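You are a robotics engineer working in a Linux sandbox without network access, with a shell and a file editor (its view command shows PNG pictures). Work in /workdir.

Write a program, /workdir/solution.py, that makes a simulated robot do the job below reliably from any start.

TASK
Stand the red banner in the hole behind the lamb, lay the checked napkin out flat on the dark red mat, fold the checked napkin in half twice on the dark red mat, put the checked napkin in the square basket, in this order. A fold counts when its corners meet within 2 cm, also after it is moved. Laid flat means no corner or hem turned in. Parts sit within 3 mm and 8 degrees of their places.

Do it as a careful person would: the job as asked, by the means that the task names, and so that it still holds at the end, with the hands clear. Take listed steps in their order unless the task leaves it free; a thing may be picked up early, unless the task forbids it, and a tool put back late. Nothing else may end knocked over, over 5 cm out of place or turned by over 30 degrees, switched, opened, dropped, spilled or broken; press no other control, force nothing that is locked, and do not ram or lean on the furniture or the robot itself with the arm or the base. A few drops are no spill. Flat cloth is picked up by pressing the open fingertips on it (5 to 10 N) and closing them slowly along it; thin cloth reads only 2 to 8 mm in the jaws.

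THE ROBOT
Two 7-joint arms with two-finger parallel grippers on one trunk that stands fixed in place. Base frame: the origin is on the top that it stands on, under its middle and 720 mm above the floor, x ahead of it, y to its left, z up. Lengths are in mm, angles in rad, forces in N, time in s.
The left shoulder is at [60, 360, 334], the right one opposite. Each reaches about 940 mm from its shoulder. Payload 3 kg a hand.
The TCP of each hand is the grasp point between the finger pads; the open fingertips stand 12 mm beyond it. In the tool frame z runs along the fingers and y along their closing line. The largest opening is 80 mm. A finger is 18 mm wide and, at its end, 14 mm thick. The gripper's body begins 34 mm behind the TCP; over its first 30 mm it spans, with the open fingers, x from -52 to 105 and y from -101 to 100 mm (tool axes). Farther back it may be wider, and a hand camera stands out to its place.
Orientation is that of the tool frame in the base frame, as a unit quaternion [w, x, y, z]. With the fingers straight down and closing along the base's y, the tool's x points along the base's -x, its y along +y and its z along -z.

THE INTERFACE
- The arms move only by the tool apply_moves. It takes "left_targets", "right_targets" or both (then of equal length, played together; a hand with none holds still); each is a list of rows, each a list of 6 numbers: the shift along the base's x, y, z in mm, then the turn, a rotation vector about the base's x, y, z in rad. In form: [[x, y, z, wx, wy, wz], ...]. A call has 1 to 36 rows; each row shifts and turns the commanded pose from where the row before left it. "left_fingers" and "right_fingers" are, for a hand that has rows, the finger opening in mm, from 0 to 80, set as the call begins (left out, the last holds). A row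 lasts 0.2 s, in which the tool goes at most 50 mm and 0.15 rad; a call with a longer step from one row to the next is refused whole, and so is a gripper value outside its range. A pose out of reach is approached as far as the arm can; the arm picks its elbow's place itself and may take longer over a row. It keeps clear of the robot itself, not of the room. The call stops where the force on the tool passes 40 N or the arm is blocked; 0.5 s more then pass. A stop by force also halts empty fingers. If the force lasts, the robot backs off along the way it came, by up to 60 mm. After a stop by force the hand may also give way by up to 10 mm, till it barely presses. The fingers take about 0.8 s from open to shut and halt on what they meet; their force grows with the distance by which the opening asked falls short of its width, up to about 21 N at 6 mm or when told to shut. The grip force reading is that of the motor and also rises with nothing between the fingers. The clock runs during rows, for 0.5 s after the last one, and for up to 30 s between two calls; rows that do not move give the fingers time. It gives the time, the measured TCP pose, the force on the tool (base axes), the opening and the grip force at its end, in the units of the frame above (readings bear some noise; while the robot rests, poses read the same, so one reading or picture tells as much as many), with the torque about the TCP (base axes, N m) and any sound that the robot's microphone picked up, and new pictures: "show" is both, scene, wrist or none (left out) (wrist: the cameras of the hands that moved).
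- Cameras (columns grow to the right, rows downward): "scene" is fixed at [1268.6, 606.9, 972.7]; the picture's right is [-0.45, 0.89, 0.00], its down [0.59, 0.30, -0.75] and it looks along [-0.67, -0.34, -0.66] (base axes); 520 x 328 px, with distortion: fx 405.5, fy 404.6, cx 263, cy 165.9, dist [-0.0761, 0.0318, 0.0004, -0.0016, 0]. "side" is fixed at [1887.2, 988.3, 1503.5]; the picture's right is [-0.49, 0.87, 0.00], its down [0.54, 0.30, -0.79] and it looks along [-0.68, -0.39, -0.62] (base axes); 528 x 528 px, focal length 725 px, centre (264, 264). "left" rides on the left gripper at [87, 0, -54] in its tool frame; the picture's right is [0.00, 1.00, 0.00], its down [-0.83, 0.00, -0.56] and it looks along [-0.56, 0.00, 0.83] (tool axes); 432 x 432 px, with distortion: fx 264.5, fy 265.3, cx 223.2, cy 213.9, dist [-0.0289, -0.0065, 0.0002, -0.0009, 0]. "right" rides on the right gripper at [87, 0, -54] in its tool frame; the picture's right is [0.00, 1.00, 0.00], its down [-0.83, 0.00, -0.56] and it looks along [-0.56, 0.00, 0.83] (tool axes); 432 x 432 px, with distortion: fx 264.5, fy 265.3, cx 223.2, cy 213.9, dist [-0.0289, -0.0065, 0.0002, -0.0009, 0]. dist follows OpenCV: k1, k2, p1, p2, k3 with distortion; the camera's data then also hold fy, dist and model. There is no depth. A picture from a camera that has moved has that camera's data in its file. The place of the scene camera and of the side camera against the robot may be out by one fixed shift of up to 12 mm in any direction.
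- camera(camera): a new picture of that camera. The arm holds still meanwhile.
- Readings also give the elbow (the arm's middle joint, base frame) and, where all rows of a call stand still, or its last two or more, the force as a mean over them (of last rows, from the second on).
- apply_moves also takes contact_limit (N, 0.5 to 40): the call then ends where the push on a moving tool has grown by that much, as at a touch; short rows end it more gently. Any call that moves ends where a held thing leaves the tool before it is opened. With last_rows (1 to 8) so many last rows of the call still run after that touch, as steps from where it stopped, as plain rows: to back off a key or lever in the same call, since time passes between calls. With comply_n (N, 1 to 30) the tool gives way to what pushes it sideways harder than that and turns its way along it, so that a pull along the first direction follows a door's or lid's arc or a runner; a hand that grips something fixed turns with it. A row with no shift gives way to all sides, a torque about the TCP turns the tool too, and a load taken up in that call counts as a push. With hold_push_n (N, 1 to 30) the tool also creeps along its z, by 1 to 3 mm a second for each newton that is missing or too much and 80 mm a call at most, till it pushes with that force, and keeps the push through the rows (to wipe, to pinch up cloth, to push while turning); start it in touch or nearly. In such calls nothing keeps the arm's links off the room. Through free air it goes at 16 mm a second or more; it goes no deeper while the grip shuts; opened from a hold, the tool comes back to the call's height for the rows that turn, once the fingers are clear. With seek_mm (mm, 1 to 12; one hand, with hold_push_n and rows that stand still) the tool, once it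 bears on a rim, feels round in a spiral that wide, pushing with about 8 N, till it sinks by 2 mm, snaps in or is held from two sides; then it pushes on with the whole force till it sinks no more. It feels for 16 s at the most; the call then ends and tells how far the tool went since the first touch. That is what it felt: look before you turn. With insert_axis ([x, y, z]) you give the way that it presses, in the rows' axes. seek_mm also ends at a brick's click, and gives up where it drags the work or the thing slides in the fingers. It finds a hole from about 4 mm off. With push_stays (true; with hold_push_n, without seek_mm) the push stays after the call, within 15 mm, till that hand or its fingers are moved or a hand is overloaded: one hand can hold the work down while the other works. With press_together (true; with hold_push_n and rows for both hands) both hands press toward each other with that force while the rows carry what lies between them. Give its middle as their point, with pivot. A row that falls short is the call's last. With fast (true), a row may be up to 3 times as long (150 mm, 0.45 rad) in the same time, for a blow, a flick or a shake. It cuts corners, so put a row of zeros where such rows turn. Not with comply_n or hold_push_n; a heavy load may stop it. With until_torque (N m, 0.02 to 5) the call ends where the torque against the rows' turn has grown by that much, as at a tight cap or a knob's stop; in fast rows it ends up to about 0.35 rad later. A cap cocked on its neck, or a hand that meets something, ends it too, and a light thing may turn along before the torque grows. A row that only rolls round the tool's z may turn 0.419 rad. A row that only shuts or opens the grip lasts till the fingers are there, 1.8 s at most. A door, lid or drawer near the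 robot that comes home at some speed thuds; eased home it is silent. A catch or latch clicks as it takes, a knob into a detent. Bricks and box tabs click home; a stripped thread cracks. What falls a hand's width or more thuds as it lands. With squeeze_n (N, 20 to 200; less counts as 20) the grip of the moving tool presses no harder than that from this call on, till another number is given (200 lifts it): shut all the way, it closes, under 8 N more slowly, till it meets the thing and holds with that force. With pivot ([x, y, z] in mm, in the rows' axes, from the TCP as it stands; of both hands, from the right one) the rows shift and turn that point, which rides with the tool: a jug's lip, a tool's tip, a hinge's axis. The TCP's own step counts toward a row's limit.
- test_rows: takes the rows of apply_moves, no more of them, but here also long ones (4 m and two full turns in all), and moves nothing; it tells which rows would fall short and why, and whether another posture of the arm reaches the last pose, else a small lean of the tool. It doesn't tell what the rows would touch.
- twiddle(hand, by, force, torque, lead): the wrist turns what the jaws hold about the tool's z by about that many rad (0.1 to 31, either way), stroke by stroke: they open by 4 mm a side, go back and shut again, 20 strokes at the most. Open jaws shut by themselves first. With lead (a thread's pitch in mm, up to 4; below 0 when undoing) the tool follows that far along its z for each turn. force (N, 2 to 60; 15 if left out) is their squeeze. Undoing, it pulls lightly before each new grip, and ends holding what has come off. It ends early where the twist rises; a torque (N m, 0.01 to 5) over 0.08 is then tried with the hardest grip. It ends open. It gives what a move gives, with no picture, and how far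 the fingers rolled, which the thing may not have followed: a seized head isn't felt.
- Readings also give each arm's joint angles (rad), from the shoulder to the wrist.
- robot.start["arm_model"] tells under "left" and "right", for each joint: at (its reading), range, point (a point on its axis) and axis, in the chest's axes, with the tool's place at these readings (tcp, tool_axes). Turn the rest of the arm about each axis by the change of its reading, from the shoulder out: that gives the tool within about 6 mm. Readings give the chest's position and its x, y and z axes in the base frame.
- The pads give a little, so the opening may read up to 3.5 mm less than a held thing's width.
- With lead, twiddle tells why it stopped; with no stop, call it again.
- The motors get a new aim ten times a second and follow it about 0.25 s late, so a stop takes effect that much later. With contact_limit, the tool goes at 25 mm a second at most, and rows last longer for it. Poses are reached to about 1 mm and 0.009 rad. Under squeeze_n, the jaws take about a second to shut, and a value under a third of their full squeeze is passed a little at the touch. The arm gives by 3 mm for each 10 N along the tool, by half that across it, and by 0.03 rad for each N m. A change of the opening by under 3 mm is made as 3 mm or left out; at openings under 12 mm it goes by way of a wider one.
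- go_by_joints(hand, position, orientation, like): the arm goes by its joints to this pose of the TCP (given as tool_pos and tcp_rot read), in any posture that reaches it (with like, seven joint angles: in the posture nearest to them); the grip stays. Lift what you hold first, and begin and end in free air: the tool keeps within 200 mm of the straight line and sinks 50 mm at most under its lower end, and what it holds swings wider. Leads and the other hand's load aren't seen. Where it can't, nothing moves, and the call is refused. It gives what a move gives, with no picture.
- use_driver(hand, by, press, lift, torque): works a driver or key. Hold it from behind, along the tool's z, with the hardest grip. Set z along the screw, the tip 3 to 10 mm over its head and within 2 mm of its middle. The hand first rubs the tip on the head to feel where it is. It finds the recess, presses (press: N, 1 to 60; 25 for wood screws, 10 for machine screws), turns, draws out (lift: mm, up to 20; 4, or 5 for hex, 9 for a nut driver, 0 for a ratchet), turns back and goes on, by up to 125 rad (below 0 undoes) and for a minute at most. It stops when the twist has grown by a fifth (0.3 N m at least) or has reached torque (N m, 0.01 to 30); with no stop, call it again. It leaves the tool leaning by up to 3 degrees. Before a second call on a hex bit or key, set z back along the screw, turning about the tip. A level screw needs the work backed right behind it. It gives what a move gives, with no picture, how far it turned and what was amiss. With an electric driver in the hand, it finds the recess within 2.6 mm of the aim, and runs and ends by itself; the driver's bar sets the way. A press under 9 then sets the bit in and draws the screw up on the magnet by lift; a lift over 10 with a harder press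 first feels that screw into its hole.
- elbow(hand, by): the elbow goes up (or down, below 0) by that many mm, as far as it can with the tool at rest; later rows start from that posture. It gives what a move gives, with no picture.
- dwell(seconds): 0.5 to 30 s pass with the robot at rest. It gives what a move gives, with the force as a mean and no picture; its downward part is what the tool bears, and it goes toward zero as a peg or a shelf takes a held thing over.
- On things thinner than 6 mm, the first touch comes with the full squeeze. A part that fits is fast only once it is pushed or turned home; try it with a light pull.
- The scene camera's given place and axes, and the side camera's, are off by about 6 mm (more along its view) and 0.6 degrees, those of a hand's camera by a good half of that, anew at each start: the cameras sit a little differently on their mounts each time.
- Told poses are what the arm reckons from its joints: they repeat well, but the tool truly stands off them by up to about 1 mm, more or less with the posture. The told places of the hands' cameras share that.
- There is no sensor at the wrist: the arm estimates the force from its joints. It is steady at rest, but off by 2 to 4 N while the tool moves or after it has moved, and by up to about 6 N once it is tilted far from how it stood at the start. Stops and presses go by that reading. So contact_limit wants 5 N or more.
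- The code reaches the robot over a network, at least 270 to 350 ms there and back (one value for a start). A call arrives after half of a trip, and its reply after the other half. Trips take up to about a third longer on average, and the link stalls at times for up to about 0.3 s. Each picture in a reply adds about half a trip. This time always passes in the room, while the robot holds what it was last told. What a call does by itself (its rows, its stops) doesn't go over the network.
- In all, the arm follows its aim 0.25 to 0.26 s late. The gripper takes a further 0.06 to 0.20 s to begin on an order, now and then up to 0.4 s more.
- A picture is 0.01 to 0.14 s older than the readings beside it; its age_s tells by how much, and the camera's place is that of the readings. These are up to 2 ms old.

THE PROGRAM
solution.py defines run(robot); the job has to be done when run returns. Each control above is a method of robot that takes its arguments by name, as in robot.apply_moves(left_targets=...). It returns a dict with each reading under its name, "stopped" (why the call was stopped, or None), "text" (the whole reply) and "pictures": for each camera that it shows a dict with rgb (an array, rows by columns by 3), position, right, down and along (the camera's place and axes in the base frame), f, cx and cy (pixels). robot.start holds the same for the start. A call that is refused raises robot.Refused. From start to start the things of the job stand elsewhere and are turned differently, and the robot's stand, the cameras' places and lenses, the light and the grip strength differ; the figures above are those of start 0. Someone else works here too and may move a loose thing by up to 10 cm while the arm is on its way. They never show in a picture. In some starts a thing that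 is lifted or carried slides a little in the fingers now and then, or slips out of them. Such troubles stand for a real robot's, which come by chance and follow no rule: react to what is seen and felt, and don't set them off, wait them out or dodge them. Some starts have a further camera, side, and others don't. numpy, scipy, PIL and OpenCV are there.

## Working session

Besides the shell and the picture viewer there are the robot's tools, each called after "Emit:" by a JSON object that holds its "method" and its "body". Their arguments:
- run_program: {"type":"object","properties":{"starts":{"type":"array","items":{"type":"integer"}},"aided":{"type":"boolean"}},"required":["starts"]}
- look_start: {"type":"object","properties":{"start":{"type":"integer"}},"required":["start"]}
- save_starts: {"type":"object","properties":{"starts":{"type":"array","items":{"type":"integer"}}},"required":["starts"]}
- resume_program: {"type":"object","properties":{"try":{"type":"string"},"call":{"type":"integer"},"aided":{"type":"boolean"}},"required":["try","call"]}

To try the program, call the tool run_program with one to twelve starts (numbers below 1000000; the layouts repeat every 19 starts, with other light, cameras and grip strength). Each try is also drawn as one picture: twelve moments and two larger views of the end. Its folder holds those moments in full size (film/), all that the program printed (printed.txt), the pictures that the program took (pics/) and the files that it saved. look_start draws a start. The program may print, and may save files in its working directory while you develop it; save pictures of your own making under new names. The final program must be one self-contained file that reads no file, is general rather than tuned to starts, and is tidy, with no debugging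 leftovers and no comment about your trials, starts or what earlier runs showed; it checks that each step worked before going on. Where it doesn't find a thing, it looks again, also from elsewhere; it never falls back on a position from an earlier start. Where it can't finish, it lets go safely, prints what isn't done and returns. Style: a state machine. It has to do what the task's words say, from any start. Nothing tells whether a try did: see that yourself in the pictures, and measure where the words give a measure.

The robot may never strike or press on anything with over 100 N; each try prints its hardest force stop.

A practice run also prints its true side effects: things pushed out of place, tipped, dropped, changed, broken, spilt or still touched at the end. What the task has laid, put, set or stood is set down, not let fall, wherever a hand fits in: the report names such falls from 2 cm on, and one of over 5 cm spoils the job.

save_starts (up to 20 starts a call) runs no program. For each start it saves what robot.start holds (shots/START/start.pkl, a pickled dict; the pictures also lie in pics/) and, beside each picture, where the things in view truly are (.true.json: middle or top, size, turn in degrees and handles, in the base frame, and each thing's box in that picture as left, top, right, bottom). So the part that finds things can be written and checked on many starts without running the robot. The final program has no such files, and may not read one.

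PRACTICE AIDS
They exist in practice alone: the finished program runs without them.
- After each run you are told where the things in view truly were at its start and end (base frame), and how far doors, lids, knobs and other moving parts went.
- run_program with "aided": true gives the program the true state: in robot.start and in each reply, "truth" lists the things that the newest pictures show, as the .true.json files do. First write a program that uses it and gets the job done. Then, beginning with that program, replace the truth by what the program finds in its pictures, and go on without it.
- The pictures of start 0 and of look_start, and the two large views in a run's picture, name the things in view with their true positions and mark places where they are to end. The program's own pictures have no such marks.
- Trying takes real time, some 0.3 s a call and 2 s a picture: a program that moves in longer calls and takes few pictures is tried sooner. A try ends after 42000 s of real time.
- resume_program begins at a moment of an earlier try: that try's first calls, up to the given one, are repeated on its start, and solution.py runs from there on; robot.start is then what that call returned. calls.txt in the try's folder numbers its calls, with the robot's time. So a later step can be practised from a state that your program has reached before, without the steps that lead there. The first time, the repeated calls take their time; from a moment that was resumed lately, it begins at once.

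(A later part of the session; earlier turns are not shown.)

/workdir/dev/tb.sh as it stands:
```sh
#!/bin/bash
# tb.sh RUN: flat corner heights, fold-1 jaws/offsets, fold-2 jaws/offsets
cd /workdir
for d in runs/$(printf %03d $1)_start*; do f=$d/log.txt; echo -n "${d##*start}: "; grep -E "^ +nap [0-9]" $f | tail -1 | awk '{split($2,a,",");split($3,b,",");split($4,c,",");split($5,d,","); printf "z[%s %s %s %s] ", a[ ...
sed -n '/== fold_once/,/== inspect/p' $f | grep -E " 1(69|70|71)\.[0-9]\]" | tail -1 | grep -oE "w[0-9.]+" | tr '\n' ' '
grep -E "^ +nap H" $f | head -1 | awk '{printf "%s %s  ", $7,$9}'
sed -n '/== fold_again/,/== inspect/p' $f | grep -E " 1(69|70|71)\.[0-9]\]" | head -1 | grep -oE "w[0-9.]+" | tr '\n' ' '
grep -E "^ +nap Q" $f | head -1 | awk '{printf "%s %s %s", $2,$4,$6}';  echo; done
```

Emit:
{"method": "run_program", "body": {"starts": [287,288,289,290,291,292,293,294,295], "aided": true}}

```text
start 287: the program ran to its end; ended at 511 s after 168 calls; force stops 0; side effects: none; picture: runs/171_start287/film.png
truly, at the start (base frame, mm): plaster lamb middle [277.0, 204.0, 40.0], turned -178.0 degrees; easter banner middle [411.0, 214.0, 73.0], turned -78.0 degrees; checked napkin middle [599.0, 322.0, 11.0], its own corners [[504.0, 440.0, 1.0], [507.0, 224.0, 1.0], [690.0, 192.0, 1.0], [683.0, 427.0, 1.0]], 48% lying open; dark red mat top [414.0, -145.0, 4.0], turned -89.0 degrees; square basket top [361.0, 413.0, 5.0], turned -90.0 degrees; square basket middle [361.0, 413.0, 15.0], turned -90.0 degrees; white egg middle [546.0, 742.0, 71.0], turned 0.0 degrees; banner block middle [406.0, 241.0, 12.0], turned -78.0 degrees; dark red mat middle [414.0, -145.0, 2.0], turned -89.0 degrees; white egg middle [494.0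, 794.0, 71.0], turned 0.0 degrees; dye bowl middle [290.0, 750.0, 80.0], turned 0.0 degrees; boiled egg tray middle [520.0, 820.0, 50.0], turned 90.0 degrees
truly, at the end (base frame, mm): plaster lamb middle [276.0, 204.0, 40.0], turned -177.0 degrees; easter banner middle [345.0, 192.0, 71.0], turned -30.0 degrees; checked napkin middle [358.0, 405.0, 10.0], its own corners [[302.0, 327.0, 6.0], [289.0, 326.0, 7.0], [304.0, 325.0, 6.0], [303.0, 327.0, 6.0]], 25% lying open; dark red mat top [414.0, -145.0, 4.0], turned -89.0 degrees; square basket top [363.0, 411.0, 5.0], turned -90.0 degrees; small t-shirt middle [369.0, -584.0, 52.0], its own corners (two of the hem, then the upper outer ends) [[479.0, -559.0, 55.0], [476.0, -634.0, 49.0], [397.0, -651.0, 51.0], [400.0, -521.0, 52.0]], the middle of its top edge [480.0, -582.0, 51.0], 29% lying open; folded t-shirt middle [376.0, -582.0, 31.0], turned -89.0 degrees; banner block middle [405.0, 240.0, 12.0], turned -78.0 degrees; folded t-shirt middle [387.0, -589.0, 10.0], turned -91.0 degrees; square basket middle [363.0, 411.0, 15.0], turned -90.0 degrees
bring_basket: the left hand fell short of its aim
lay_in_basket: the right hand holds no cloth
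The job is done.
{b_take:5,b_bask:5} seek plan [0.48] fetc [0.75] spre [1.00] fold [0.53/9,16] fold [0.29/24(-6,-8,0)(-11,-19,0)(-1,-18,15)] nip_ [0.28/22 g7] brin lay_ Ul L/13(-1,-6,0)(-6,-7,2)(-7,1,9) N/10(-1,-4,4)(-2,-4,6)(-4,0,9) P/14(-1,-1,0)(-2,-2,0)(-1,12,0) lay_ [0.27/14] retu [0.25/15(0,-1,0)(-2,-2,0)(-1,13,1)] t=511 real 844

start 288: the program ran to its end; ended at 457 s after 144 calls; force stops 0; side effects: none; picture: runs/171_start288/film.png
truly, at the start (base frame, mm): plaster lamb middle [225.0, 224.0, 40.0], turned 161.0 degrees; easter banner middle [430.0, 217.0, 73.0], turned -98.0 degrees; checked napkin middle [599.0, 322.0, 11.0], its own corners [[504.0, 440.0, 1.0], [507.0, 224.0, 1.0], [690.0, 192.0, 1.0], [683.0, 427.0, 1.0]], 48% lying open; dark red mat top [419.0, -157.0, 4.0], turned -89.0 degrees; square basket top [361.0, 413.0, 5.0], turned -90.0 degrees; square basket middle [361.0, 413.0, 15.0], turned -90.0 degrees; white egg middle [546.0, 742.0, 71.0], turned 0.0 degrees; dye bowl middle [290.0, 750.0, 80.0], turned 0.0 degrees; white egg middle [494.0, 794.0, 71.0], turned 0.0 degrees; banner block middle [433.0, 244.0, 12.0], turned -98.0 degrees; dark red mat middle [419.0, -157.0, 2.0], turned -89.0 degrees; boiled egg tray middle [520.0, 820.0, 50.0], turned 90.0 degrees; white egg middle [546.0, 846.0, 71.0], turned 0.0 degrees; white egg middle [494.0, 898.0, 71.0], turned 0.0 degrees
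truly, at the end (base frame, mm): plaster lamb middle [225.0, 224.0, 40.0], turned 161.0 degrees; easter banner middle [291.0, 195.0, 71.0], turned -34.0 degrees; checked napkin middle [354.0, 398.0, 15.0], its own corners [[284.0, 351.0, 6.0], [282.0, 324.0, 6.0], [286.0, 332.0, 6.0], [297.0, 336.0, 6.0]], 23% lying open; dark red mat top [419.0, -157.0, 4.0], turned -89.0 degrees; square basket top [361.0, 412.0, 5.0], turned -90.0 degrees; small t-shirt middle [369.0, -584.0, 52.0], its own corners (two of the hem, then the upper outer ends) [[479.0, -559.0, 55.0], [476.0, -634.0, 49.0], [397.0, -651.0, 51.0], [400.0, -521.0, 52.0]], the middle of its top edge [480.0, -582.0, 51.0], 29% lying open; folded t-shirt middle [376.0, -582.0, 31.0], turned -89.0 degrees; banner block middle [433.0, 244.0, 12.0], turned -98.0 degrees; folded t-shirt middle [387.0, -589.0, 10.0], turned -91.0 degrees; square basket middle [361.0, 412.0, 15.0], turned -90.0 degrees; dark red mat middle [419.0, -157.0, 2.0], turned -89.0 degrees
The job is done.
{b_take:10,b_bask:5} seek plan [0.48] fetc [0.74] spre [1.00] fold [0.51/5,10] fold Ur [0.27/22(-9,-21,0)(-14,-14,0)(-8,-17,2)] nip_ [0.26/10 g7] brin L/12(-4,-10,-6)(-8,-1,-6)(-11,-1,-4) N/17(-8,-12,-5)(-13,-1,-5)(-16,-1,-3) P/28(-16,-13,0)(-18,-1,0)(-28,2,0) lay_ [0.24/28] retu [0.23/27(-15,-13,0)(-19,-2,0)(-27,2,0)] t=457 real 773

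start 289: the program ran to its end; ended at 453 s after 144 calls; force stops 0; side effects: none; picture: runs/171_start289/film.png
truly, at the start (base frame, mm): plaster lamb middle [275.0, 246.0, 40.0], turned 169.0 degrees; easter banner middle [432.0, 209.0, 73.0], turned -103.0 degrees; checked napkin middle [599.0, 322.0, 11.0], its own corners [[504.0, 440.0, 1.0], [507.0, 224.0, 1.0], [690.0, 192.0, 1.0], [683.0, 427.0, 1.0]], 48% lying open; dark red mat top [438.0, -153.0, 4.0], turned -91.0 degrees; square basket top [361.0, 413.0, 5.0], turned -90.0 degrees; banner block middle [438.0, 236.0, 12.0], turned -103.0 degrees; dark red mat middle [438.0, -153.0, 2.0], turned -91.0 degrees; square basket middle [361.0, 413.0, 15.0], turned -90.0 degrees; white egg middle [546.0, 742.0, 71.0], turned 0.0 degrees; white egg middle [494.0, 794.0, 71.0], turned 0.0 degrees; dye bowl middle [290.0, 750.0, 80.0], turned 0.0 degrees
truly, at the end (base frame, mm): plaster lamb middle [275.0, 246.0, 40.0], turned 169.0 degrees; easter banner middle [344.0, 226.0, 71.0], turned -26.0 degrees; checked napkin middle [354.0, 408.0, 14.0], its own corners [[306.0, 329.0, 6.0], [300.0, 324.0, 7.0], [302.0, 331.0, 7.0], [309.0, 329.0, 6.0]], 26% lying open; dark red mat top [438.0, -153.0, 4.0], turned -91.0 degrees; square basket top [362.0, 410.0, 5.0], turned -90.0 degrees; small t-shirt middle [369.0, -584.0, 52.0], its own corners (two of the hem, then the upper outer ends) [[479.0, -559.0, 55.0], [476.0, -634.0, 49.0], [397.0, -651.0, 51.0], [400.0, -521.0, 52.0]], the middle of its top edge [480.0, -582.0, 51.0], 29% lying open; folded t-shirt middle [376.0, -582.0, 31.0], turned -89.0 degrees; banner block middle [438.0, 235.0, 12.0], turned -102.0 degrees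; folded t-shirt middle [387.0, -589.0, 10.0], turned -91.0 degrees; square basket middle [362.0, 410.0, 15.0], turned -90.0 degrees
The job is done.
{b_take:5,b_bask:10} seek plan [0.48] fetc [0.71] spre [0.99] fold [0.53/5,8] fold Ur [0.29/26(-8,-7,0)(-16,-21,1)(-12,-19,3)] nip_ [0.27/8 g10] brin L/10(8,6,3)(8,3,2)(1,5,5) N/9(3,-3,1)(3,-1,5)(-4,1,6) P/10(0,-3,0)(1,3,1)(-6,6,0) lay_ [0.25/10] retu [0.26/10(0,-3,0)(2,4,1)(-5,6,1)] t=453 real 743

start 290: the program ran to its end; ended at 475 s after 152 calls; force stops 0; side effects: none; picture: runs/171_start290/film.png
truly, at the start (base frame, mm): plaster lamb middle [269.0, 225.0, 40.0], turned 163.0 degrees; easter banner middle [439.0, 226.0, 73.0], turned -88.0 degrees; checked napkin middle [599.0, 322.0, 11.0], its own corners [[504.0, 440.0, 1.0], [507.0, 224.0, 1.0], [690.0, 192.0, 1.0], [683.0, 427.0, 1.0]], 48% lying open; dark red mat top [398.0, -149.0, 4.0], turned -90.0 degrees; square basket top [361.0, 413.0, 5.0], turned -90.0 degrees; square basket middle [361.0, 413.0, 15.0], turned -90.0 degrees; banner block middle [438.0, 254.0, 12.0], turned -88.0 degrees; dye bowl middle [290.0, 750.0, 80.0], turned 0.0 degrees; white egg middle [546.0, 742.0, 71.0], turned 0.0 degrees; dark red mat middle [398.0, -149.0, 2.0], turned -90.0 degrees; white egg middle [494.0, 794.0, 71.0], turned 0.0 degrees
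truly, at the end (base frame, mm): plaster lamb middle [269.0, 225.0, 40.0], turned 163.0 degrees; easter banner middle [335.0, 197.0, 71.0], turned -34.0 degrees; checked napkin middle [355.0, 411.0, 14.0], its own corners [[293.0, 341.0, 7.0], [281.0, 338.0, 6.0], [297.0, 334.0, 6.0], [302.0, 341.0, 6.0]], 26% lying open; dark red mat top [398.0, -149.0, 4.0], turned -90.0 degrees; square basket top [362.0, 412.0, 5.0], turned -90.0 degrees; small t-shirt middle [369.0, -584.0, 52.0], its own corners (two of the hem, then the upper outer ends) [[479.0, -559.0, 55.0], [476.0, -634.0, 49.0], [397.0, -651.0, 51.0], [400.0, -521.0, 52.0]], the middle of its top edge [480.0, -582.0, 51.0], 29% lying open; folded t-shirt middle [376.0, -582.0, 31.0], turned -89.0 degrees; banner block middle [437.0, 254.0, 12.0], turned -87.0 degrees; folded t-shirt middle [387.0, -589.0, 10.0], turned -91.0 degrees; square basket middle [362.0, 412.0, 15.0], turned -90.0 degrees
The job is done.
{b_take:5,b_bask:5} seek plan [0.48] fetc [0.75] spre Ul [1.00] fold Ul [0.52/6,10] fold Ul [0.27/24(-8,-16,0)(-18,-16,1)(-11,-18,3)] nip_ [0.26/12 g5] Ul brin Ur L/12(2,-6,-3)(-8,-5,4)(-2,-4,6) N/17(4,-9,-5)(-4,-4,-1)(-4,1,6) P/21(-1,-8,0)(-8,-3,0)(-4,12,0) lay_ [0.26/21] retu [0.26/21(0,-9,-1)(-7,-4,-1)(-3,12,-1)] t=474 real 756

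start 291: the program ran to its end; ended at 495 s after 159 calls; force stops 0; side effects: none; picture: runs/171_start291/film.png
truly, at the start (base frame, mm): plaster lamb middle [268.0, 437.0, 40.0], turned 177.0 degrees; easter banner middle [476.0, 413.0, 73.0], turned -57.0 degrees; checked napkin middle [599.0, 522.0, 11.0], its own corners [[504.0, 640.0, 1.0], [507.0, 424.0, 1.0], [690.0, 392.0, 1.0], [683.0, 627.0, 1.0]], 48% lying open; dark red mat top [394.0, 46.0, 4.0], turned -91.0 degrees; square basket top [361.0, 613.0, 5.0], turned -90.0 degrees; banner block middle [462.0, 436.0, 12.0], turned -57.0 degrees; square basket middle [361.0, 613.0, 15.0], turned -90.0 degrees; dark red mat middle [394.0, 46.0, 2.0], turned -91.0 degrees
truly, at the end (base frame, mm): plaster lamb middle [268.0, 437.0, 40.0], turned 177.0 degrees; easter banner middle [339.0, 441.0, 71.0], turned 16.0 degrees; checked napkin middle [355.0, 605.0, 13.0], its own corners [[297.0, 535.0, 7.0], [278.0, 544.0, 6.0], [301.0, 529.0, 6.0], [299.0, 532.0, 6.0]], 25% lying open; dark red mat top [394.0, 46.0, 4.0], turned -91.0 degrees; square basket top [360.0, 614.0, 5.0], turned -90.0 degrees; small t-shirt middle [369.0, -384.0, 52.0], its own corners (two of the hem, then the upper outer ends) [[479.0, -361.0, 55.0], [476.0, -435.0, 49.0], [397.0, -451.0, 51.0], [400.0, -322.0, 52.0]], the middle of its top edge [480.0, -383.0, 48.0], 29% lying open; folded t-shirt middle [376.0, -382.0, 31.0], turned -89.0 degrees; folded t-shirt middle [387.0, -389.0, 10.0], turned -91.0 degrees; banner block middle [461.0, 436.0, 12.0], turned -57.0 degrees; dark red mat middle [394.0, 46.0, 2.0], turned -91.0 degrees
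The job is done.
{b_take:10,b_bask:5} seek plan [0.48] fetc [0.73] spre [0.98] smoo [1.00] fold [0.52/8,9] fold Ul [0.28/24(-5,-9,1)(-14,-20,2)(-8,-16,8)] nip_ [0.26/17 g10] brin Ul Ur L/11(1,-1,1)(-1,-2,4)(1,8,2) N/11(0,0,1)(-1,-1,2)(-3,10,4) P/31(-3,-1,0)(-8,-4,0)(13,19,0) lay_ [0.26/31] retu [0.25/27(-3,-2,-1)(-6,-4,-1)(9,19,-1)] t=495 real 849

start 292: the program ran to its end; ended at 425 s after 134 calls; force stops 1, the hardest at 40 N; side effects: none; picture: runs/171_start292/film.png
truly, at the start (base frame, mm): plaster lamb middle [273.0, 198.0, 40.0], turned 173.0 degrees; easter banner middle [403.0, 216.0, 73.0], turned -95.0 degrees; checked napkin middle [599.0, 322.0, 11.0], its own corners [[504.0, 440.0, 1.0], [507.0, 224.0, 1.0], [690.0, 192.0, 1.0], [683.0, 427.0, 1.0]], 48% lying open; square basket top [361.0, 413.0, 5.0], turned -90.0 degrees; white egg middle [546.0, 742.0, 71.0], turned 0.0 degrees; square basket middle [361.0, 413.0, 15.0], turned -90.0 degrees; white egg middle [494.0, 794.0, 71.0], turned 0.0 degrees; dye bowl middle [290.0, 750.0, 80.0], turned 0.0 degrees; boiled egg tray middle [520.0, 820.0, 50.0], turned 90.0 degrees; white egg middle [546.0, 846.0, 71.0], turned 0.0 degrees; banner block middle [405.0, 243.0, 12.0], turned -95.0 degrees; dark red mat middle [402.0, -154.0, 2.0], turned -90.0 degrees; white egg middle [494.0, 898.0, 71.0], turned 0.0 degrees
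truly, at the end (base frame, mm): plaster lamb middle [273.0, 199.0, 40.0], turned 174.0 degrees; easter banner middle [338.0, 176.0, 71.0], turned -41.0 degrees; checked napkin middle [356.0, 393.0, 19.0], its own corners [[288.0, 355.0, 6.0], [296.0, 342.0, 6.0], [297.0, 346.0, 6.0], [290.0, 349.0, 6.0]], 21% lying open; dark red mat top [402.0, -154.0, 4.0], turned -90.0 degrees; square basket top [361.0, 413.0, 5.0], turned -90.0 degrees; small t-shirt middle [369.0, -584.0, 52.0], its own corners (two of the hem, then the upper outer ends) [[479.0, -559.0, 55.0], [476.0, -634.0, 49.0], [397.0, -651.0, 51.0], [400.0, -521.0, 52.0]], the middle of its top edge [480.0, -582.0, 51.0], 29% lying open; folded t-shirt middle [376.0, -582.0, 31.0], turned -89.0 degrees; banner block middle [404.0, 243.0, 12.0], turned -94.0 degrees; folded t-shirt middle [387.0, -589.0, 10.0], turned -91.0 degrees; square basket middle [361.0, 413.0, 15.0], turned -90.0 degrees
lay_in_basket: stopped in row 19 (left hand): the force on the tool passed its limit at 40 N (the readings are from after the stop)
The job is done.
{b_take:5,b_bask:10} seek plan [0.48] fetc [0.74] spre [1.00] fold [0.52/4,10] fold [0.29/31(-8,-11,0)(-18,-25,1)(-13,-21,3)] nip_ [0.27/13 g9] brin lay_ Ul Ur [0.22/16] retu [0.21/15(-6,-2,0)(-9,-9,0)(-13,-8,0)] t=425 real 668

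start 293: the program ran to its end; ended at 453 s after 147 calls; force stops 0; side effects: none; picture: runs/171_start293/film.png
truly, at the start (base frame, mm): plaster lamb middle [288.0, 199.0, 40.0], turned 172.0 degrees; easter banner middle [464.0, 207.0, 73.0], turned -57.0 degrees; checked napkin middle [599.0, 322.0, 11.0], its own corners [[504.0, 440.0, 1.0], [507.0, 224.0, 1.0], [690.0, 192.0, 1.0], [683.0, 427.0, 1.0]], 48% lying open; dark red mat top [413.0, -155.0, 4.0], turned -89.0 degrees; square basket top [361.0, 413.0, 5.0], turned -90.0 degrees; square basket middle [361.0, 413.0, 15.0], turned -90.0 degrees; white egg middle [546.0, 742.0, 71.0], turned 0.0 degrees; banner block middle [449.0, 230.0, 12.0], turned -57.0 degrees; white egg middle [494.0, 794.0, 71.0], turned 0.0 degrees; dye bowl middle [290.0, 750.0, 80.0], turned 0.0 degrees; boiled egg tray middle [520.0, 820.0, 50.0], turned 90.0 degrees; dark red mat middle [413.0, -155.0, 2.0], turned -89.0 degrees; white egg middle [546.0, 846.0, 71.0], turned 0.0 degrees
truly, at the end (base frame, mm): plaster lamb middle [288.0, 199.0, 40.0], turned 172.0 degrees; easter banner middle [356.0, 180.0, 71.0], turned -29.0 degrees; checked napkin middle [345.0, 400.0, 14.0], its own corners [[285.0, 344.0, 6.0], [282.0, 315.0, 6.0], [291.0, 333.0, 6.0], [293.0, 336.0, 9.0]], 26% lying open; dark red mat top [413.0, -155.0, 4.0], turned -89.0 degrees; square basket top [361.0, 414.0, 5.0], turned -90.0 degrees; small t-shirt middle [369.0, -584.0, 52.0], its own corners (two of the hem, then the upper outer ends) [[479.0, -559.0, 55.0], [476.0, -634.0, 49.0], [397.0, -651.0, 51.0], [400.0, -521.0, 52.0]], the middle of its top edge [480.0, -582.0, 51.0], 29% lying open; folded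 t-shirt middle [376.0, -582.0, 31.0], turned -89.0 degrees; banner block middle [451.0, 230.0, 12.0], turned -59.0 degrees; folded t-shirt middle [387.0, -589.0, 10.0], turned -91.0 degrees; square basket middle [361.0, 414.0, 15.0], turned -90.0 degrees
The job is done.
{b_take:5,b_bask:5} seek plan [0.48] fetc [0.75] spre [1.00] fold [0.52/7,10] fold [0.27/28(-11,-17,0)(-18,-21,0)(-15,-23,1)] nip_ [0.26/17 g7] brin Ur L/12(-1,-7,-4)(-8,-5,0)(-11,-1,0) N/14(2,-5,-3)(-4,1,1)(-8,4,1) P/31(-8,-7,5)(-12,-6,0)(-31,3,0) lay_ Ul [0.26/31] retu [0.26/29(-8,-8,3)(-11,-6,0)(-29,3,0)] t=453 real 773

start 294: the program ran to its end; ended at 516 s after 159 calls; force stops 1, the hardest at 40 N; side effects: none; picture: runs/171_start294/film.png
truly, at the start (base frame, mm): plaster lamb middle [278.0, 445.0, 40.0], turned 171.0 degrees; easter banner middle [438.0, 410.0, 73.0], turned -93.0 degrees; checked napkin middle [599.0, 522.0, 11.0], its own corners [[504.0, 640.0, 1.0], [507.0, 424.0, 1.0], [690.0, 392.0, 1.0], [683.0, 627.0, 1.0]], 48% lying open; dark red mat top [394.0, 48.0, 4.0], turned -92.0 degrees; square basket top [361.0, 613.0, 5.0], turned -90.0 degrees; dark red mat middle [394.0, 48.0, 2.0], turned -92.0 degrees; banner block middle [439.0, 437.0, 12.0], turned -93.0 degrees; square basket middle [361.0, 613.0, 15.0], turned -90.0 degrees
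truly, at the end (base frame, mm): plaster lamb middle [276.0, 445.0, 40.0], turned 171.0 degrees; easter banner middle [346.0, 448.0, 71.0], turned 20.0 degrees; checked napkin middle [351.0, 607.0, 14.0], its own corners [[292.0, 546.0, 6.0], [294.0, 527.0, 15.0], [302.0, 525.0, 6.0], [301.0, 545.0, 6.0]], 24% lying open; dark red mat top [394.0, 48.0, 4.0], turned -92.0 degrees; square basket top [362.0, 611.0, 5.0], turned -89.0 degrees; small t-shirt middle [369.0, -384.0, 52.0], its own corners (two of the hem, then the upper outer ends) [[479.0, -361.0, 55.0], [476.0, -435.0, 49.0], [397.0, -451.0, 51.0], [400.0, -322.0, 52.0]], the middle of its top edge [480.0, -383.0, 49.0], 28% lying open; folded t-shirt middle [376.0, -382.0, 31.0], turned -89.0 degrees; folded t-shirt middle [387.0, -389.0, 10.0], turned -91.0 degrees; banner block middle [439.0, 437.0, 12.0], turned -93.0 degrees; dark red mat middle [394.0, 48.0, 2.0], turned -92.0 degrees
bring_basket: stopped in row 24 (left hand): the held thing left the tool
bring_basket: the left hand fell short of its aim
lay_in_basket: stopped in row 18 (left hand): the force on the tool passed its limit at 40 N (the readings are from after the stop)
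The job is done.
{b_take:10,b_bask:5} seek plan [0.48] fetc [0.74] spre [0.99] smoo [1.00] fold [0.52/6,7] fold Ul [0.27/27(-8,-11,0)(-19,-16,0)(-15,-22,2)] nip_ [0.26/12 g7] brin brin lay_ Ul Ur [0.24/23] retu Ul [0.24/23(-1,-9,0)(-21,-10,0)(-19,-2,9)] t=516 real 822

start 295: the program ran to its end; ended at 533 s after 174 calls; force stops 0; side effects: none; picture: runs/171_start295/film.png
truly, at the start (base frame, mm): plaster lamb middle [241.0, 214.0, 40.0], turned 162.0 degrees; easter banner middle [447.0, 212.0, 73.0], turned -98.0 degrees; checked napkin middle [599.0, 322.0, 11.0], its own corners [[504.0, 440.0, 1.0], [507.0, 224.0, 1.0], [690.0, 192.0, 1.0], [683.0, 427.0, 1.0]], 48% lying open; dark red mat top [405.0, -152.0, 4.0], turned -91.0 degrees; square basket top [361.0, 413.0, 5.0], turned -90.0 degrees; square basket middle [361.0, 413.0, 15.0], turned -90.0 degrees; dark red mat middle [405.0, -152.0, 2.0], turned -91.0 degrees; white egg middle [546.0, 742.0, 71.0], turned 0.0 degrees; banner block middle [451.0, 239.0, 12.0], turned -98.0 degrees; boiled egg tray middle [520.0, 820.0, 50.0], turned 90.0 degrees
truly, at the end (base frame, mm): plaster lamb middle [241.0, 215.0, 40.0], turned 162.0 degrees; easter banner middle [303.0, 181.0, 71.0], turned -45.0 degrees; checked napkin middle [352.0, 400.0, 13.0], its own corners [[291.0, 335.0, 7.0], [292.0, 319.0, 9.0], [294.0, 321.0, 6.0], [300.0, 324.0, 6.0]], 24% lying open; dark red mat top [405.0, -152.0, 4.0], turned -91.0 degrees; square basket top [361.0, 412.0, 5.0], turned -90.0 degrees; small t-shirt middle [369.0, -584.0, 52.0], its own corners (two of the hem, then the upper outer ends) [[479.0, -559.0, 55.0], [476.0, -634.0, 49.0], [397.0, -651.0, 51.0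], [400.0, -521.0, 52.0]], the middle of its top edge [480.0, -582.0, 51.0], 29% lying open; banner block middle [448.0, 239.0, 12.0], turned -96.0 degrees; folded t-shirt middle [376.0, -582.0, 31.0], turned -89.0 degrees; folded t-shirt middle [387.0, -589.0, 10.0], turned -91.0 degrees; square basket middle [361.0, 412.0, 15.0], turned -90.0 degrees
lay_in_basket: the right hand holds no cloth
The job is done.
{b_take:5,b_bask:10} seek plan [0.48] fetc [0.75] spre [1.00] fold [0.52/7,11] fold [0.28/26(-8,-18,0)(-16,-20,1)(-10,-24,2)] nip_ [0.27/13 g16] nip_ [0.27/13 g16] brin lay_ Ul L/18(-13,-10,1)(-16,-8,2)(-16,-8,3) N/18(-8,-2,4)(-11,4,7)(-14,4,11) P/17(-11,-8,0)(-14,-3,0)(-16,-1,3) lay_ [0.24/17] retu [0.24/16(-11,-9,-1)(-14,-3,-1)(-16,-1,2)] t=533 real 909
```

```bash
cd /workdir; for s in 292 294; do sed -n '/== take_open_edge/,$p' runs/171_start$s/log.txt | grep "nap Q" | head -4; done; for s in 287 294; do echo $s; sed -n '/== bring_basket/,/== take_open/p' runs/171_start$s/log.txt | cut -c1-260; done; for d in runs/17[01]_start* runs/167_start*; do echo -n "${d##*/} "; sed -n '/== take_open_edge/,$p' $d/log.txt | grep -E "^  #[0-9]+ t[0-9]+ r \[4[0-9.]+, -[0-9.]+, 1[0-9]\.[0-9]\]" | awk '{printf "%s%s%s %s%s%s %s | ", $4,$5,$6,$7,$8,$9,$10}'; echo; done
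```

```text
      nap Q15 c1=513,20,10 top48 rel3,2,1 (-6,-2,0)(-8,-9,0)(-13,-8,0)
      nap Q15 c1=296,342,6 top43 rel3,2,1 (-6,-2,0)(-9,-9,0)(-13,-8,0)
      nap Q23 c1=501,45,19 top43 rel3,2,1 (-1,-9,0)(-21,-10,0)(-19,-2,9)
      nap Q23 c1=294,527,15 top39 rel3,2,1 (-1,-9,0)(-21,-10,0)(-19,-2,9)
287
== bring_basket after call 88
  #89 t286 l [468.9, 410.3, 66.1] F[1, 0, 2] w23.9 j-0.1 
  #90 t289 l [468.8, 410.2, 21.2] F[2, 0, 0] w23.9 j-0.0 
  #91 t290 l [468.4, 410.0, 20.6] F[1, 1, 2] w4.9 j-0.0 
  #92 t298 l [706.8, 173.5, 57.1] F[0, 2, -2] w4.6 j0.0 
  #93 t304 l [683.5, -52.9, 40.6] F[-5, 9, 27] w4.6 j0.2 
  #94 t306 l [683.0, -53.0, 41.1] F[0, 3, 4] w4.6 j0.2 stopped in row 5 (left hand): the force on the tool changed by as much as was asked; the commanded pose now lies on the row's line, as far along as the tool got
  #95 t308 l [681.4, -52.7, 40.5] F[0, 1, 1] w30.4 j0.2 | r [521.2, -479.6, 300.9] F[0, 0, 1] w30.8 j-0.5 
  #96 t309 l [680.5, -52.0, 88.4] F[2, 0, -2] w30.4 j0.2 
  #97 t311 l [680.8, -52.5, 88.9] F[2, 2, -1] w79.8 j0.2 | r [521.2, -479.6, 300.9] F[0, 0, 0] w80.0 j-0.5 
  #98 t312 l [681.3, -52.2, 199.3] F[0, 3, 0] w79.8 j0.2 
== inspect_basket after call 98
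  #99 t318 l [532.9, 73.0, 425.4] F[0, 1, 0] w79.8 j-0.1 
      square basket [607.0, 24.0, 19.0] -134.0 0 [4.0, 34.0]
  #100 t321 l [517.0, -131.8, 210.1] F[1, 2, 0] w79.8 j-0.0 
== lay_in_basket after call 100
== take_open_edge after call 100
294
== bring_basket after call 98
  #99 t326 l [469.1, 612.2, 66.1] F[0, 1, 0] w24.1 j0.0 
  #100 t329 l [469.3, 612.6, 20.9] F[0, 1, 0] w24.1 j0.0 
  #101 t330 l [469.3, 612.6, 21.1] F[0, 0, 2] w5.1 j0.0 
  #102 t336 l [716.1, 595.1, 57.2] F[0, 0, -1] w0.0 j0.0 stopped in row 24 (left hand): the held thing left the tool; the commanded pose is now the measured one
  #103 t338 l [715.9, 595.2, 57.1] F[0, 0, -1] w29.9 j0.0 | r [520.1, -479.6, 301.0] F[0, -1, -2] w30.9 j-0.5 
  #104 t339 l [715.7, 594.8, 89.8] F[-1, -1, 0] w29.9 j0.0 
  #105 t340 l [716.0, 595.1, 89.9] F[-1, -1, 0] w79.6 j0.0 | r [520.0, -479.7, 301.0] F[0, 0, -2] w79.9 j-0.5 
  #106 t342 l [715.8, 594.6, 200.2] F[0, 0, 0] w79.6 j0.1 
== inspect_basket after call 106
  #107 t346 l [573.0, 578.8, 426.6] F[1, -1, 0] w79.6 j-0.2 
      square basket [580.0, 600.0, 15.0] -90.0 0 [0.0, 30.0]
  #108 t351 l [517.9, -97.4, 212.0] F[0, 0, 0] w79.6 j0.2 
== bring_basket after call 108
  #109 t357 l [684.9, 597.4, 66.5] F[0, 1, 1] w23.5 j0.0 
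  #110 t360 l [685.1, 597.2, 21.2] F[1, 0, 0] w23.5 j0.0 
  #111 t361 l [685.1, 597.1, 21.6] F[1, 0, 1] w5.1 j0.0 
  #112 t369 l [707.3, 155.6, 56.9] F[-1, 1, -2] w4.8 j0.1 
  #113 t375 l [682.7, -25.6, 40.3] F[-6, 6, 25] w4.4 j0.2 
  #114 t377 l [682.3, -25.6, 40.3] F[2, -2, 2] w4.4 j0.2 stopped in row 8 (left hand): the force on the tool changed by as much as was asked; the commanded pose now lies on the row's line, as far along as the tool got
  #115 t379 l [681.4, -25.1, 39.4] F[0, 0, 1] w30.3 j0.2 | r [520.2, -479.7, 300.8] F[0, 0, -3] w29.9 j-0.5 
  #116 t381 l [681.1, -25.9, 89.0] F[0, 0, 0] w30.3 j0.2 
  #117 t383 l [681.1, -25.8, 88.8] F[0, 0, 0] w79.6 j0.2 | r [520.2, -479.7, 300.8] F[0, 0, -2] w79.9 j-0.5 
  #118 t385 l [681.3, -26.2, 198.4] F[0, 0, 0] w79.6 j0.3 
== inspect_basket after call 118
  #119 t390 l [544.7, 89.9, 425.1] F[1, -1, 1] w79.6 j-0.0 
      square basket [609.0, 54.0, 19.0] -136.0 0 [4.0, 34.0]
  #120 t393 l [517.3, -98.3, 209.6] F[0, 0, 2] w79.6 j0.0 
== lay_in_basket after call 120
== take_open_edge after call 120
170_start277 [452.5,-220.6,18.6] F[1,1,2] w55.8 | [452.4,-220.5,18.7] F[-1,2,1] w2.2 | 
170_start278 [450.9,-227.0,18.5] F[1,1,0] w55.9 | [450.1,-226.4,18.9] F[-1,4,1] w1.9 | 
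170_start279 [467.0,-217.1,19.3] F[1,0,0] w55.9 | [467.1,-217.1,19.2] F[-1,1,2] w2.1 | 
170_start280 [464.9,-214.2,19.0] F[-1,-2,3] w55.9 | [464.9,-214.1,19.1] F[-1,-2,3] w2.2 | 
170_start281 [456.6,-222.4,19.4] F[0,0,-1] w56.1 | [456.7,-222.4,19.5] F[0,0,0] w0.0 | [452.5,-225.7,19.3] F[-1,1,0] w56.1 | [452.6,-225.6,19.6] F[0,1,1] w1.8 | 
170_start282 [455.8,-219.7,18.2] F[-1,2,1] w55.8 | [455.7,-219.9,18.6] F[-2,1,3] w2.5 | 
170_start283 [460.5,-218.4,19.0] F[-2,-1,1] w55.8 | [460.4,-218.3,19.1] F[-2,-1,2] w1.9 | 
170_start284 [459.4,-221.7,18.9] F[-1,0,1] w56.0 | [458.8,-221.7,19.2] F[-1,2,1] w2.1 | 
170_start285 [449.8,-228.0,18.3] F[1,-2,2] w55.7 | [449.8,-228.0,18.3] F[1,-2,2] w1.4 | 
170_start286 [457.2,-220.4,19.8] F[1,0,-1] w55.7 | [456.9,-220.2,19.5] F[0,1,-1] w2.6 | 
171_start287 [454.9,-231.0,19.4] F[0,0,1] w56.0 | [454.9,-231.0,19.4] F[0,0,1] w0.9 | [445.8,-227.9,18.4] F[1,0,0] w56.0 | [445.6,-227.7,18.5] F[0,1,0] w1.9 | 
171_start288 [453.4,-227.9,19.4] F[-1,0,0] w55.8 | [453.2,-227.7,19.5] F[-2,0,1] w2.1 | 
171_start289 [451.0,-222.6,18.6] F[-1,1,0] w55.8 | [451.2,-222.2,18.5] F[-3,1,-1] w1.7 | 
171_start290 [454.8,-218.9,18.8] F[1,0,2] w55.7 | [454.4,-218.7,19.0] F[0,1,1] w2.2 | 
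171_start291 [445.8,-182.3,19.0] F[0,2,1] w55.9 | [445.3,-182.0,18.9] F[-2,3,2] w2.2 | 
171_start292 [448.9,-228.4,18.4] F[1,2,5] w55.9 | [448.9,-228.3,18.5] F[1,2,5] w1.8 | 
171_start293 [455.9,-222.4,19.0] F[0,-1,0] w55.9 | [455.9,-222.3,19.4] F[-1,-1,1] w1.5 | 
171_start294 [454.4,-189.7,18.5] F[-2,1,-1] w55.8 | [454.3,-189.6,18.6] F[-2,1,0] w2.0 | 
171_start295 [456.1,-220.3,19.7] F[-1,1,-1] w56.0 | [456.2,-220.2,19.7] F[-1,0,2] w0.0 | [456.0,-221.1,18.8] F[-1,0,0] w56.0 | [455.7,-220.9,19.1] F[-3,1,0] w1.9 | 
167_start269 [453.3,-219.8,19.0] F[-1,-1,2] w55.8 | [453.0,-219.5,19.1] F[-2,0,2] w2.0 | 
167_start270 [454.3,-211.1,18.3] F[1,0,4] w55.8 | [453.1,-210.7,18.3] F[-1,0,5] w1.7 | 
167_start271 [449.5,-220.5,18.1] F[0,0,1] w55.8 | [449.5,-220.6,18.6] F[0,1,2] w1.8 | 
167_start272 [454.2,-194.4,18.6] F[1,3,2] w55.9 | [453.9,-194.6,18.4] F[0,3,2] w2.0 | 
167_start273 [458.3,-219.7,19.0] F[0,0,1] w55.9 | [457.9,-219.6,18.6] F[-1,0,1] w2.7 | 
167_start274 [447.1,-222.4,18.2] F[0,0,3] w55.8 | [446.8,-222.1,18.3] F[0,0,1] w2.3 | 
167_start275 [439.4,-177.4,18.9] F[0,-1,2] w55.8 | [439.2,-176.9,19.0] F[-1,0,5] w1.7 | 
167_start276 [444.0,-217.9,18.0] F[1,0,2] w56.0 | [443.7,-217.4,18.8] F[-1,2,2] w3.0 | 
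```

```bash
cd /workdir; for r in 167 170 171; do dev/tb.sh $r; done; cat dev/fv.py; for d in runs/17[01]_start* runs/167_start*; do echo -n "${d##*start} "; grep -E "^ +nap [0-9]" $d/log.txt | sed -n 2,2p | cut -c10-90; done
```

```text
269: z[5 16 5 5] w2.0 w2.0 (-7,-7,0) (-8,-2,-11)  w2.0 w1.7 Q21 top36 (-5,-6,0)(-13,-17,1)(-4,-16,13)
270: z[5 5 8 5] w2.0 w2.0 (-7,-7,0) (-5,-1,0)  w2.3 w1.7 Q31 top34 (-9,-13,0)(-14,-25,0)(-12,-29,1)
271: z[5 5 5 5] w1.8 w1.8 (-7,-7,0) (-6,-4,-1)  w2.2 w1.8 Q26 top29 (-5,-8,1)(-15,-22,0)(-11,-21,2)
272: z[5 25 5 5] w2.0 w2.0 (-6,-6,0) (-7,0,-23)  w3.1 w2.0 Q37 top30 (-4,-9,0)(-10,-25,1)(-1,-28,25)
273: z[5 5 5 5] w2.4 w2.4 (-6,-10,0) (-4,-2,-1)  w2.7 w1.9 Q24 top23 (-6,-8,1)(-13,-21,1)(-7,-23,3)
274: z[5 6 5 5] w2.0 w2.0 (-6,-7,0) (-6,0,-2)  w2.3 w1.7 Q24 top28 (-10,-7,0)(-19,-15,1)(-12,-13,3)
275: z[5 5 5 5] w2.0 w2.0 (-8,-6,0) (-4,-6,0)  w2.4 w1.7 Q24 top30 (-4,-8,1)(-11,-21,1)(-8,-16,3)
276: z[5 5 5 5] w2.1 w2.1 (-8,-7,0) (-4,-3,0)  w2.7 w2.0 Q18 top31 (-4,-6,0)(-10,-16,2)(-5,-16,3)
277: z[5 5 7 5] w2.2 w2.2 (-6,-8,0) (-5,0,0)  w3.6 w1.8 Q19 top24 (-5,-11,0)(-8,-17,1)(-5,-19,2)
278: z[5 16 9 5] w1.9 w1.9 (-5,-8,0) (-10,-3,-11)  w3.8 w1.9 Q20 top23 (-6,-6,0)(-9,-18,2)(-1,-16,12)
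279: z[5 5 5 5] w2.0 w2.0 (-7,-9,0) (-5,-2,-1)  w2.7 w2.0 Q26 top40 (-7,-20,0)(-10,-24,2)(-6,-23,3)
280: z[5 13 5 5] w2.0 w2.0 (-7,-7,0) (-9,-1,-8)  w2.6 w1.8 Q25 top40 (-6,-7,0)(-13,-16,2)(-6,-22,11)
281: z[5 5 13 5] w2.4 w2.4 (-7,-7,0) (-3,-2,-1)  w2.9 w2.2 Q25 top29 (-8,-21,0)(-12,-22,0)(-9,-22,2)
282: z[5 17 12 5] w2.2 w2.2 (-7,-6,0) (-10,-2,-13)  w2.8 w1.9 Q24 top30 (-11,-14,0)(-14,-20,0)(-5,-19,15)
283: z[5 6 5 5] w1.9 w1.9 (-7,-7,0) (-6,-4,-1)  w2.6 w1.6 Q18 top33 (-6,-6,0)(-10,-16,1)(-1,-14,3)
284: z[5 6 5 5] w2.4 w2.4 (-7,-7,0) (-7,0,-2)  w2.4 w1.8 Q23 top29 (-9,-15,0)(-17,-14,0)(-11,-20,3)
285: z[5 5 5 5] w1.9 w1.9 (-5,-7,0) (-8,-3,-1)  w2.3 w1.7 Q26 top32 (-7,-8,0)(-17,-20,1)(-11,-16,3)
286: z[5 5 5 5] w2.0 w2.0 (-7,-8,0) (-7,-1,-1)  w2.6 w2.0 Q26 top30 (-8,-8,0)(-19,-18,0)(-13,-21,3)
287: z[5 17 14 5] w1.9 w1.9 (-5,-7,0) (-8,0,-14)  w3.6 w1.7 Q23 top21 (-6,-8,0)(-11,-19,0)(-1,-18,15)
288: z[5 5 5 5] w2.1 w2.4 (-7,-7,0) (-5,-2,0)  w2.7 w1.8 Q22 top30 (-9,-21,0)(-14,-14,0)(-8,-17,2)
289: z[5 5 5 5] w2.0 w2.4 (-6,-6,0) (-4,-3,0)  w2.0 w1.7 Q26 top22 (-8,-7,0)(-16,-21,1)(-12,-19,3)
290: z[5 5 5 5] w1.9 w1.9 (-7,-7,0) (-6,-1,-1)  w2.4 w1.9 Q24 top33 (-8,-16,0)(-18,-16,1)(-11,-18,3)
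291: z[5 13 9 5] w2.0 w2.0 (-7,-6,0) (-4,-4,-5)  w2.4 w2.0 Q24 top31 (-5,-9,1)(-14,-20,2)(-8,-16,8)
292: z[5 5 5 5] w2.0 w2.0 (-5,-9,0) (-3,-2,-1)  w2.4 w1.8 Q31 top25 (-8,-11,0)(-18,-25,1)(-13,-21,3)
293: z[5 5 5 5] w2.0 w2.0 (-7,-7,0) (-7,-2,0)  w2.2 w2.0 Q27 top30 (-11,-17,0)(-18,-21,0)(-15,-23,1)
294: z[5 6 5 5] (-7,2,0) (-5,-4,-1)  w2.0 w1.7 Q26 top27 (-8,-11,0)(-19,-16,0)(-15,-22,2)
295: z[5 5 5 5] w2.2 w2.2 (-8,-7,0) (-7,1,-1)  w2.6 w1.9 Q26 top28 (-8,-18,0)(-16,-20,1)(-10,-24,2)
# fv.py size RUN:starts: the napkin after the fetch
from k import *
import re
ims=[]; S=int(sys.argv[1])
for a in sys.argv[2:]:
  a=a.split(':'); run=int(a[0])
  for s in (map(int,a[1].split(',')) if len(a)>1 else starts(run)):
    k=K(run,s); L=open('/workdir/runs/%03d_start%d/log.txt'%(run,s)).read()
    c=int(re.search(r'== spread_napkin after call (\d+)',L)[1])
    q=[q for n,st,q in k.keep if n<=c and st=='inspect_napkin'][-1]; q2=[q for n,st,q in k.keep if n>c and st=='inspect_napkin'][0]
    v=View(q,k.white,k.err); t=thing(q,'checked napkin'); C=np.array(t['own_corners'])
    P=Plan(v,at(t['centre'],6),220,1); im=u8(P.rgb*0.9)
    for p,col in zip(C,((0,255,0),(0,0,255),(0,255,255),(255,255,0))): cv2.circle(im,tuple(((p[:2]-P.low)).astype(int).tolist()),5,col,-1)
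    im=cv2.resize(np.ascontiguousarray(im.transpose(1,0,2)),(S,S),interpolation=cv2.INTER_AREA)
    cv2.putText(im,'%d z1 %d>%d'%(s,C[1,2],thing(q2,'checked napkin')['own_corners'][1][2]),(3,14),0,0.5,(0,255,255),1); ims.append(im)
sheet(ims,1400//(S+4))
277  552,70,5 462,-7,5 371,-277,5 600,-224,5 top28 open0.74 d01,23,03,12,02,13=[118, 
278  545,71,5 463,-14,5 367,-281,5 597,-221,5 top28 open0.74 d01,23,03,12,02,13=[118,
279  544,66,5 459,-17,5 368,-286,5 596,-226,5 top28 open0.74 d01,23,03,12,02,13=[119,
280  551,66,5 455,-12,5 372,-283,5 599,-226,5 top28 open0.75 d01,23,03,12,02,13=[124,
281  552,67,5 452,-10,5 358,-277,5 598,-225,5 top30 open0.74 d01,23,03,12,02,13=[126,
282  572,57,5 441,8,5 363,-271,5 595,-242,5 top32 open0.77 d01,23,03,12,02,13=[140, 2
283  550,71,5 455,-9,5 372,-272,5 598,-220,5 top28 open0.74 d01,23,03,12,02,13=[124, 
284  547,78,5 458,-5,5 373,-273,5 598,-215,5 top31 open0.74 d01,23,03,12,02,13=[122, 
285  551,72,5 462,-3,5 364,-271,5 596,-224,5 top29 open0.74 d01,23,03,12,02,13=[116, 
286  547,72,5 459,-6,5 366,-275,5 596,-221,5 top28 open0.74 d01,23,03,12,02,13=[118, 
287  546,76,5 461,-4,5 362,-272,5 595,-220,5 top26 open0.75 d01,23,03,12,02,13=[117, 
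288  546,68,5 460,-13,5 370,-282,5 597,-224,5 top29 open0.74 d01,23,03,12,02,13=[118,
289  551,55,5 469,-25,5 379,-278,11 584,-243,5 top35 open0.71 d01,23,03,12,02,13=[115
290  545,77,5 462,-8,5 372,-276,5 597,-217,5 top28 open0.75 d01,23,03,12,02,13=[119, 
291  551,265,5 387,145,5 376,-81,5 599,-26,5 top33 open0.73 d01,23,03,12,02,13=[203, 
292  548,67,5 464,-14,5 370,-282,5 597,-227,5 top29 open0.74 d01,23,03,12,02,13=[117,
293  545,67,5 461,-18,5 364,-288,5 598,-225,5 top27 open0.75 d01,23,03,12,02,13=[120,
294  549,269,5 453,189,5 376,-82,5 598,-22,5 top31 open0.74 d01,23,03,12,02,13=[125, 
295  544,73,5 459,-9,5 369,-278,5 598,-218,5 top27 open0.75 d01,23,03,12,02,13=[118, 
269  546,69,5 461,-14,5 364,-278,5 597,-223,5 top31 open0.74 d01,23,03,12,02,13=[119,
270  547,73,5 464,-13,5 359,-275,5 598,-219,5 top32 open0.74 d01,23,03,12,02,13=[120,
271  551,69,5 457,-6,5 371,-278,5 598,-224,5 top28 open0.74 d01,23,03,12,02,13=[120, 
272  555,262,5 412,155,5 371,-81,5 598,-31,5 top31 open0.73 d01,23,03,12,02,13=[179, 
273  554,64,5 457,-9,5 373,-282,5 599,-230,5 top27 open0.75 d01,23,03,12,02,13=[121, 
274  554,59,5 458,-16,5 368,-287,6 596,-238,5 top28 open0.75 d01,23,03,12,02,13=[122,
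275  552,272,5 456,192,5 359,-72,5 599,-20,5 top30 open0.74 d01,23,03,12,02,13=[125, 
276  551,69,5 461,-6,5 373,-275,5 598,-225,5 top26 open0.74 d01,23,03,12,02,13=[117, 
```

```bash
cd /workdir/dev; python3 fv.py 340 170:282,278,280,283,285 171:287,291,294
```

```text
(no output)
```

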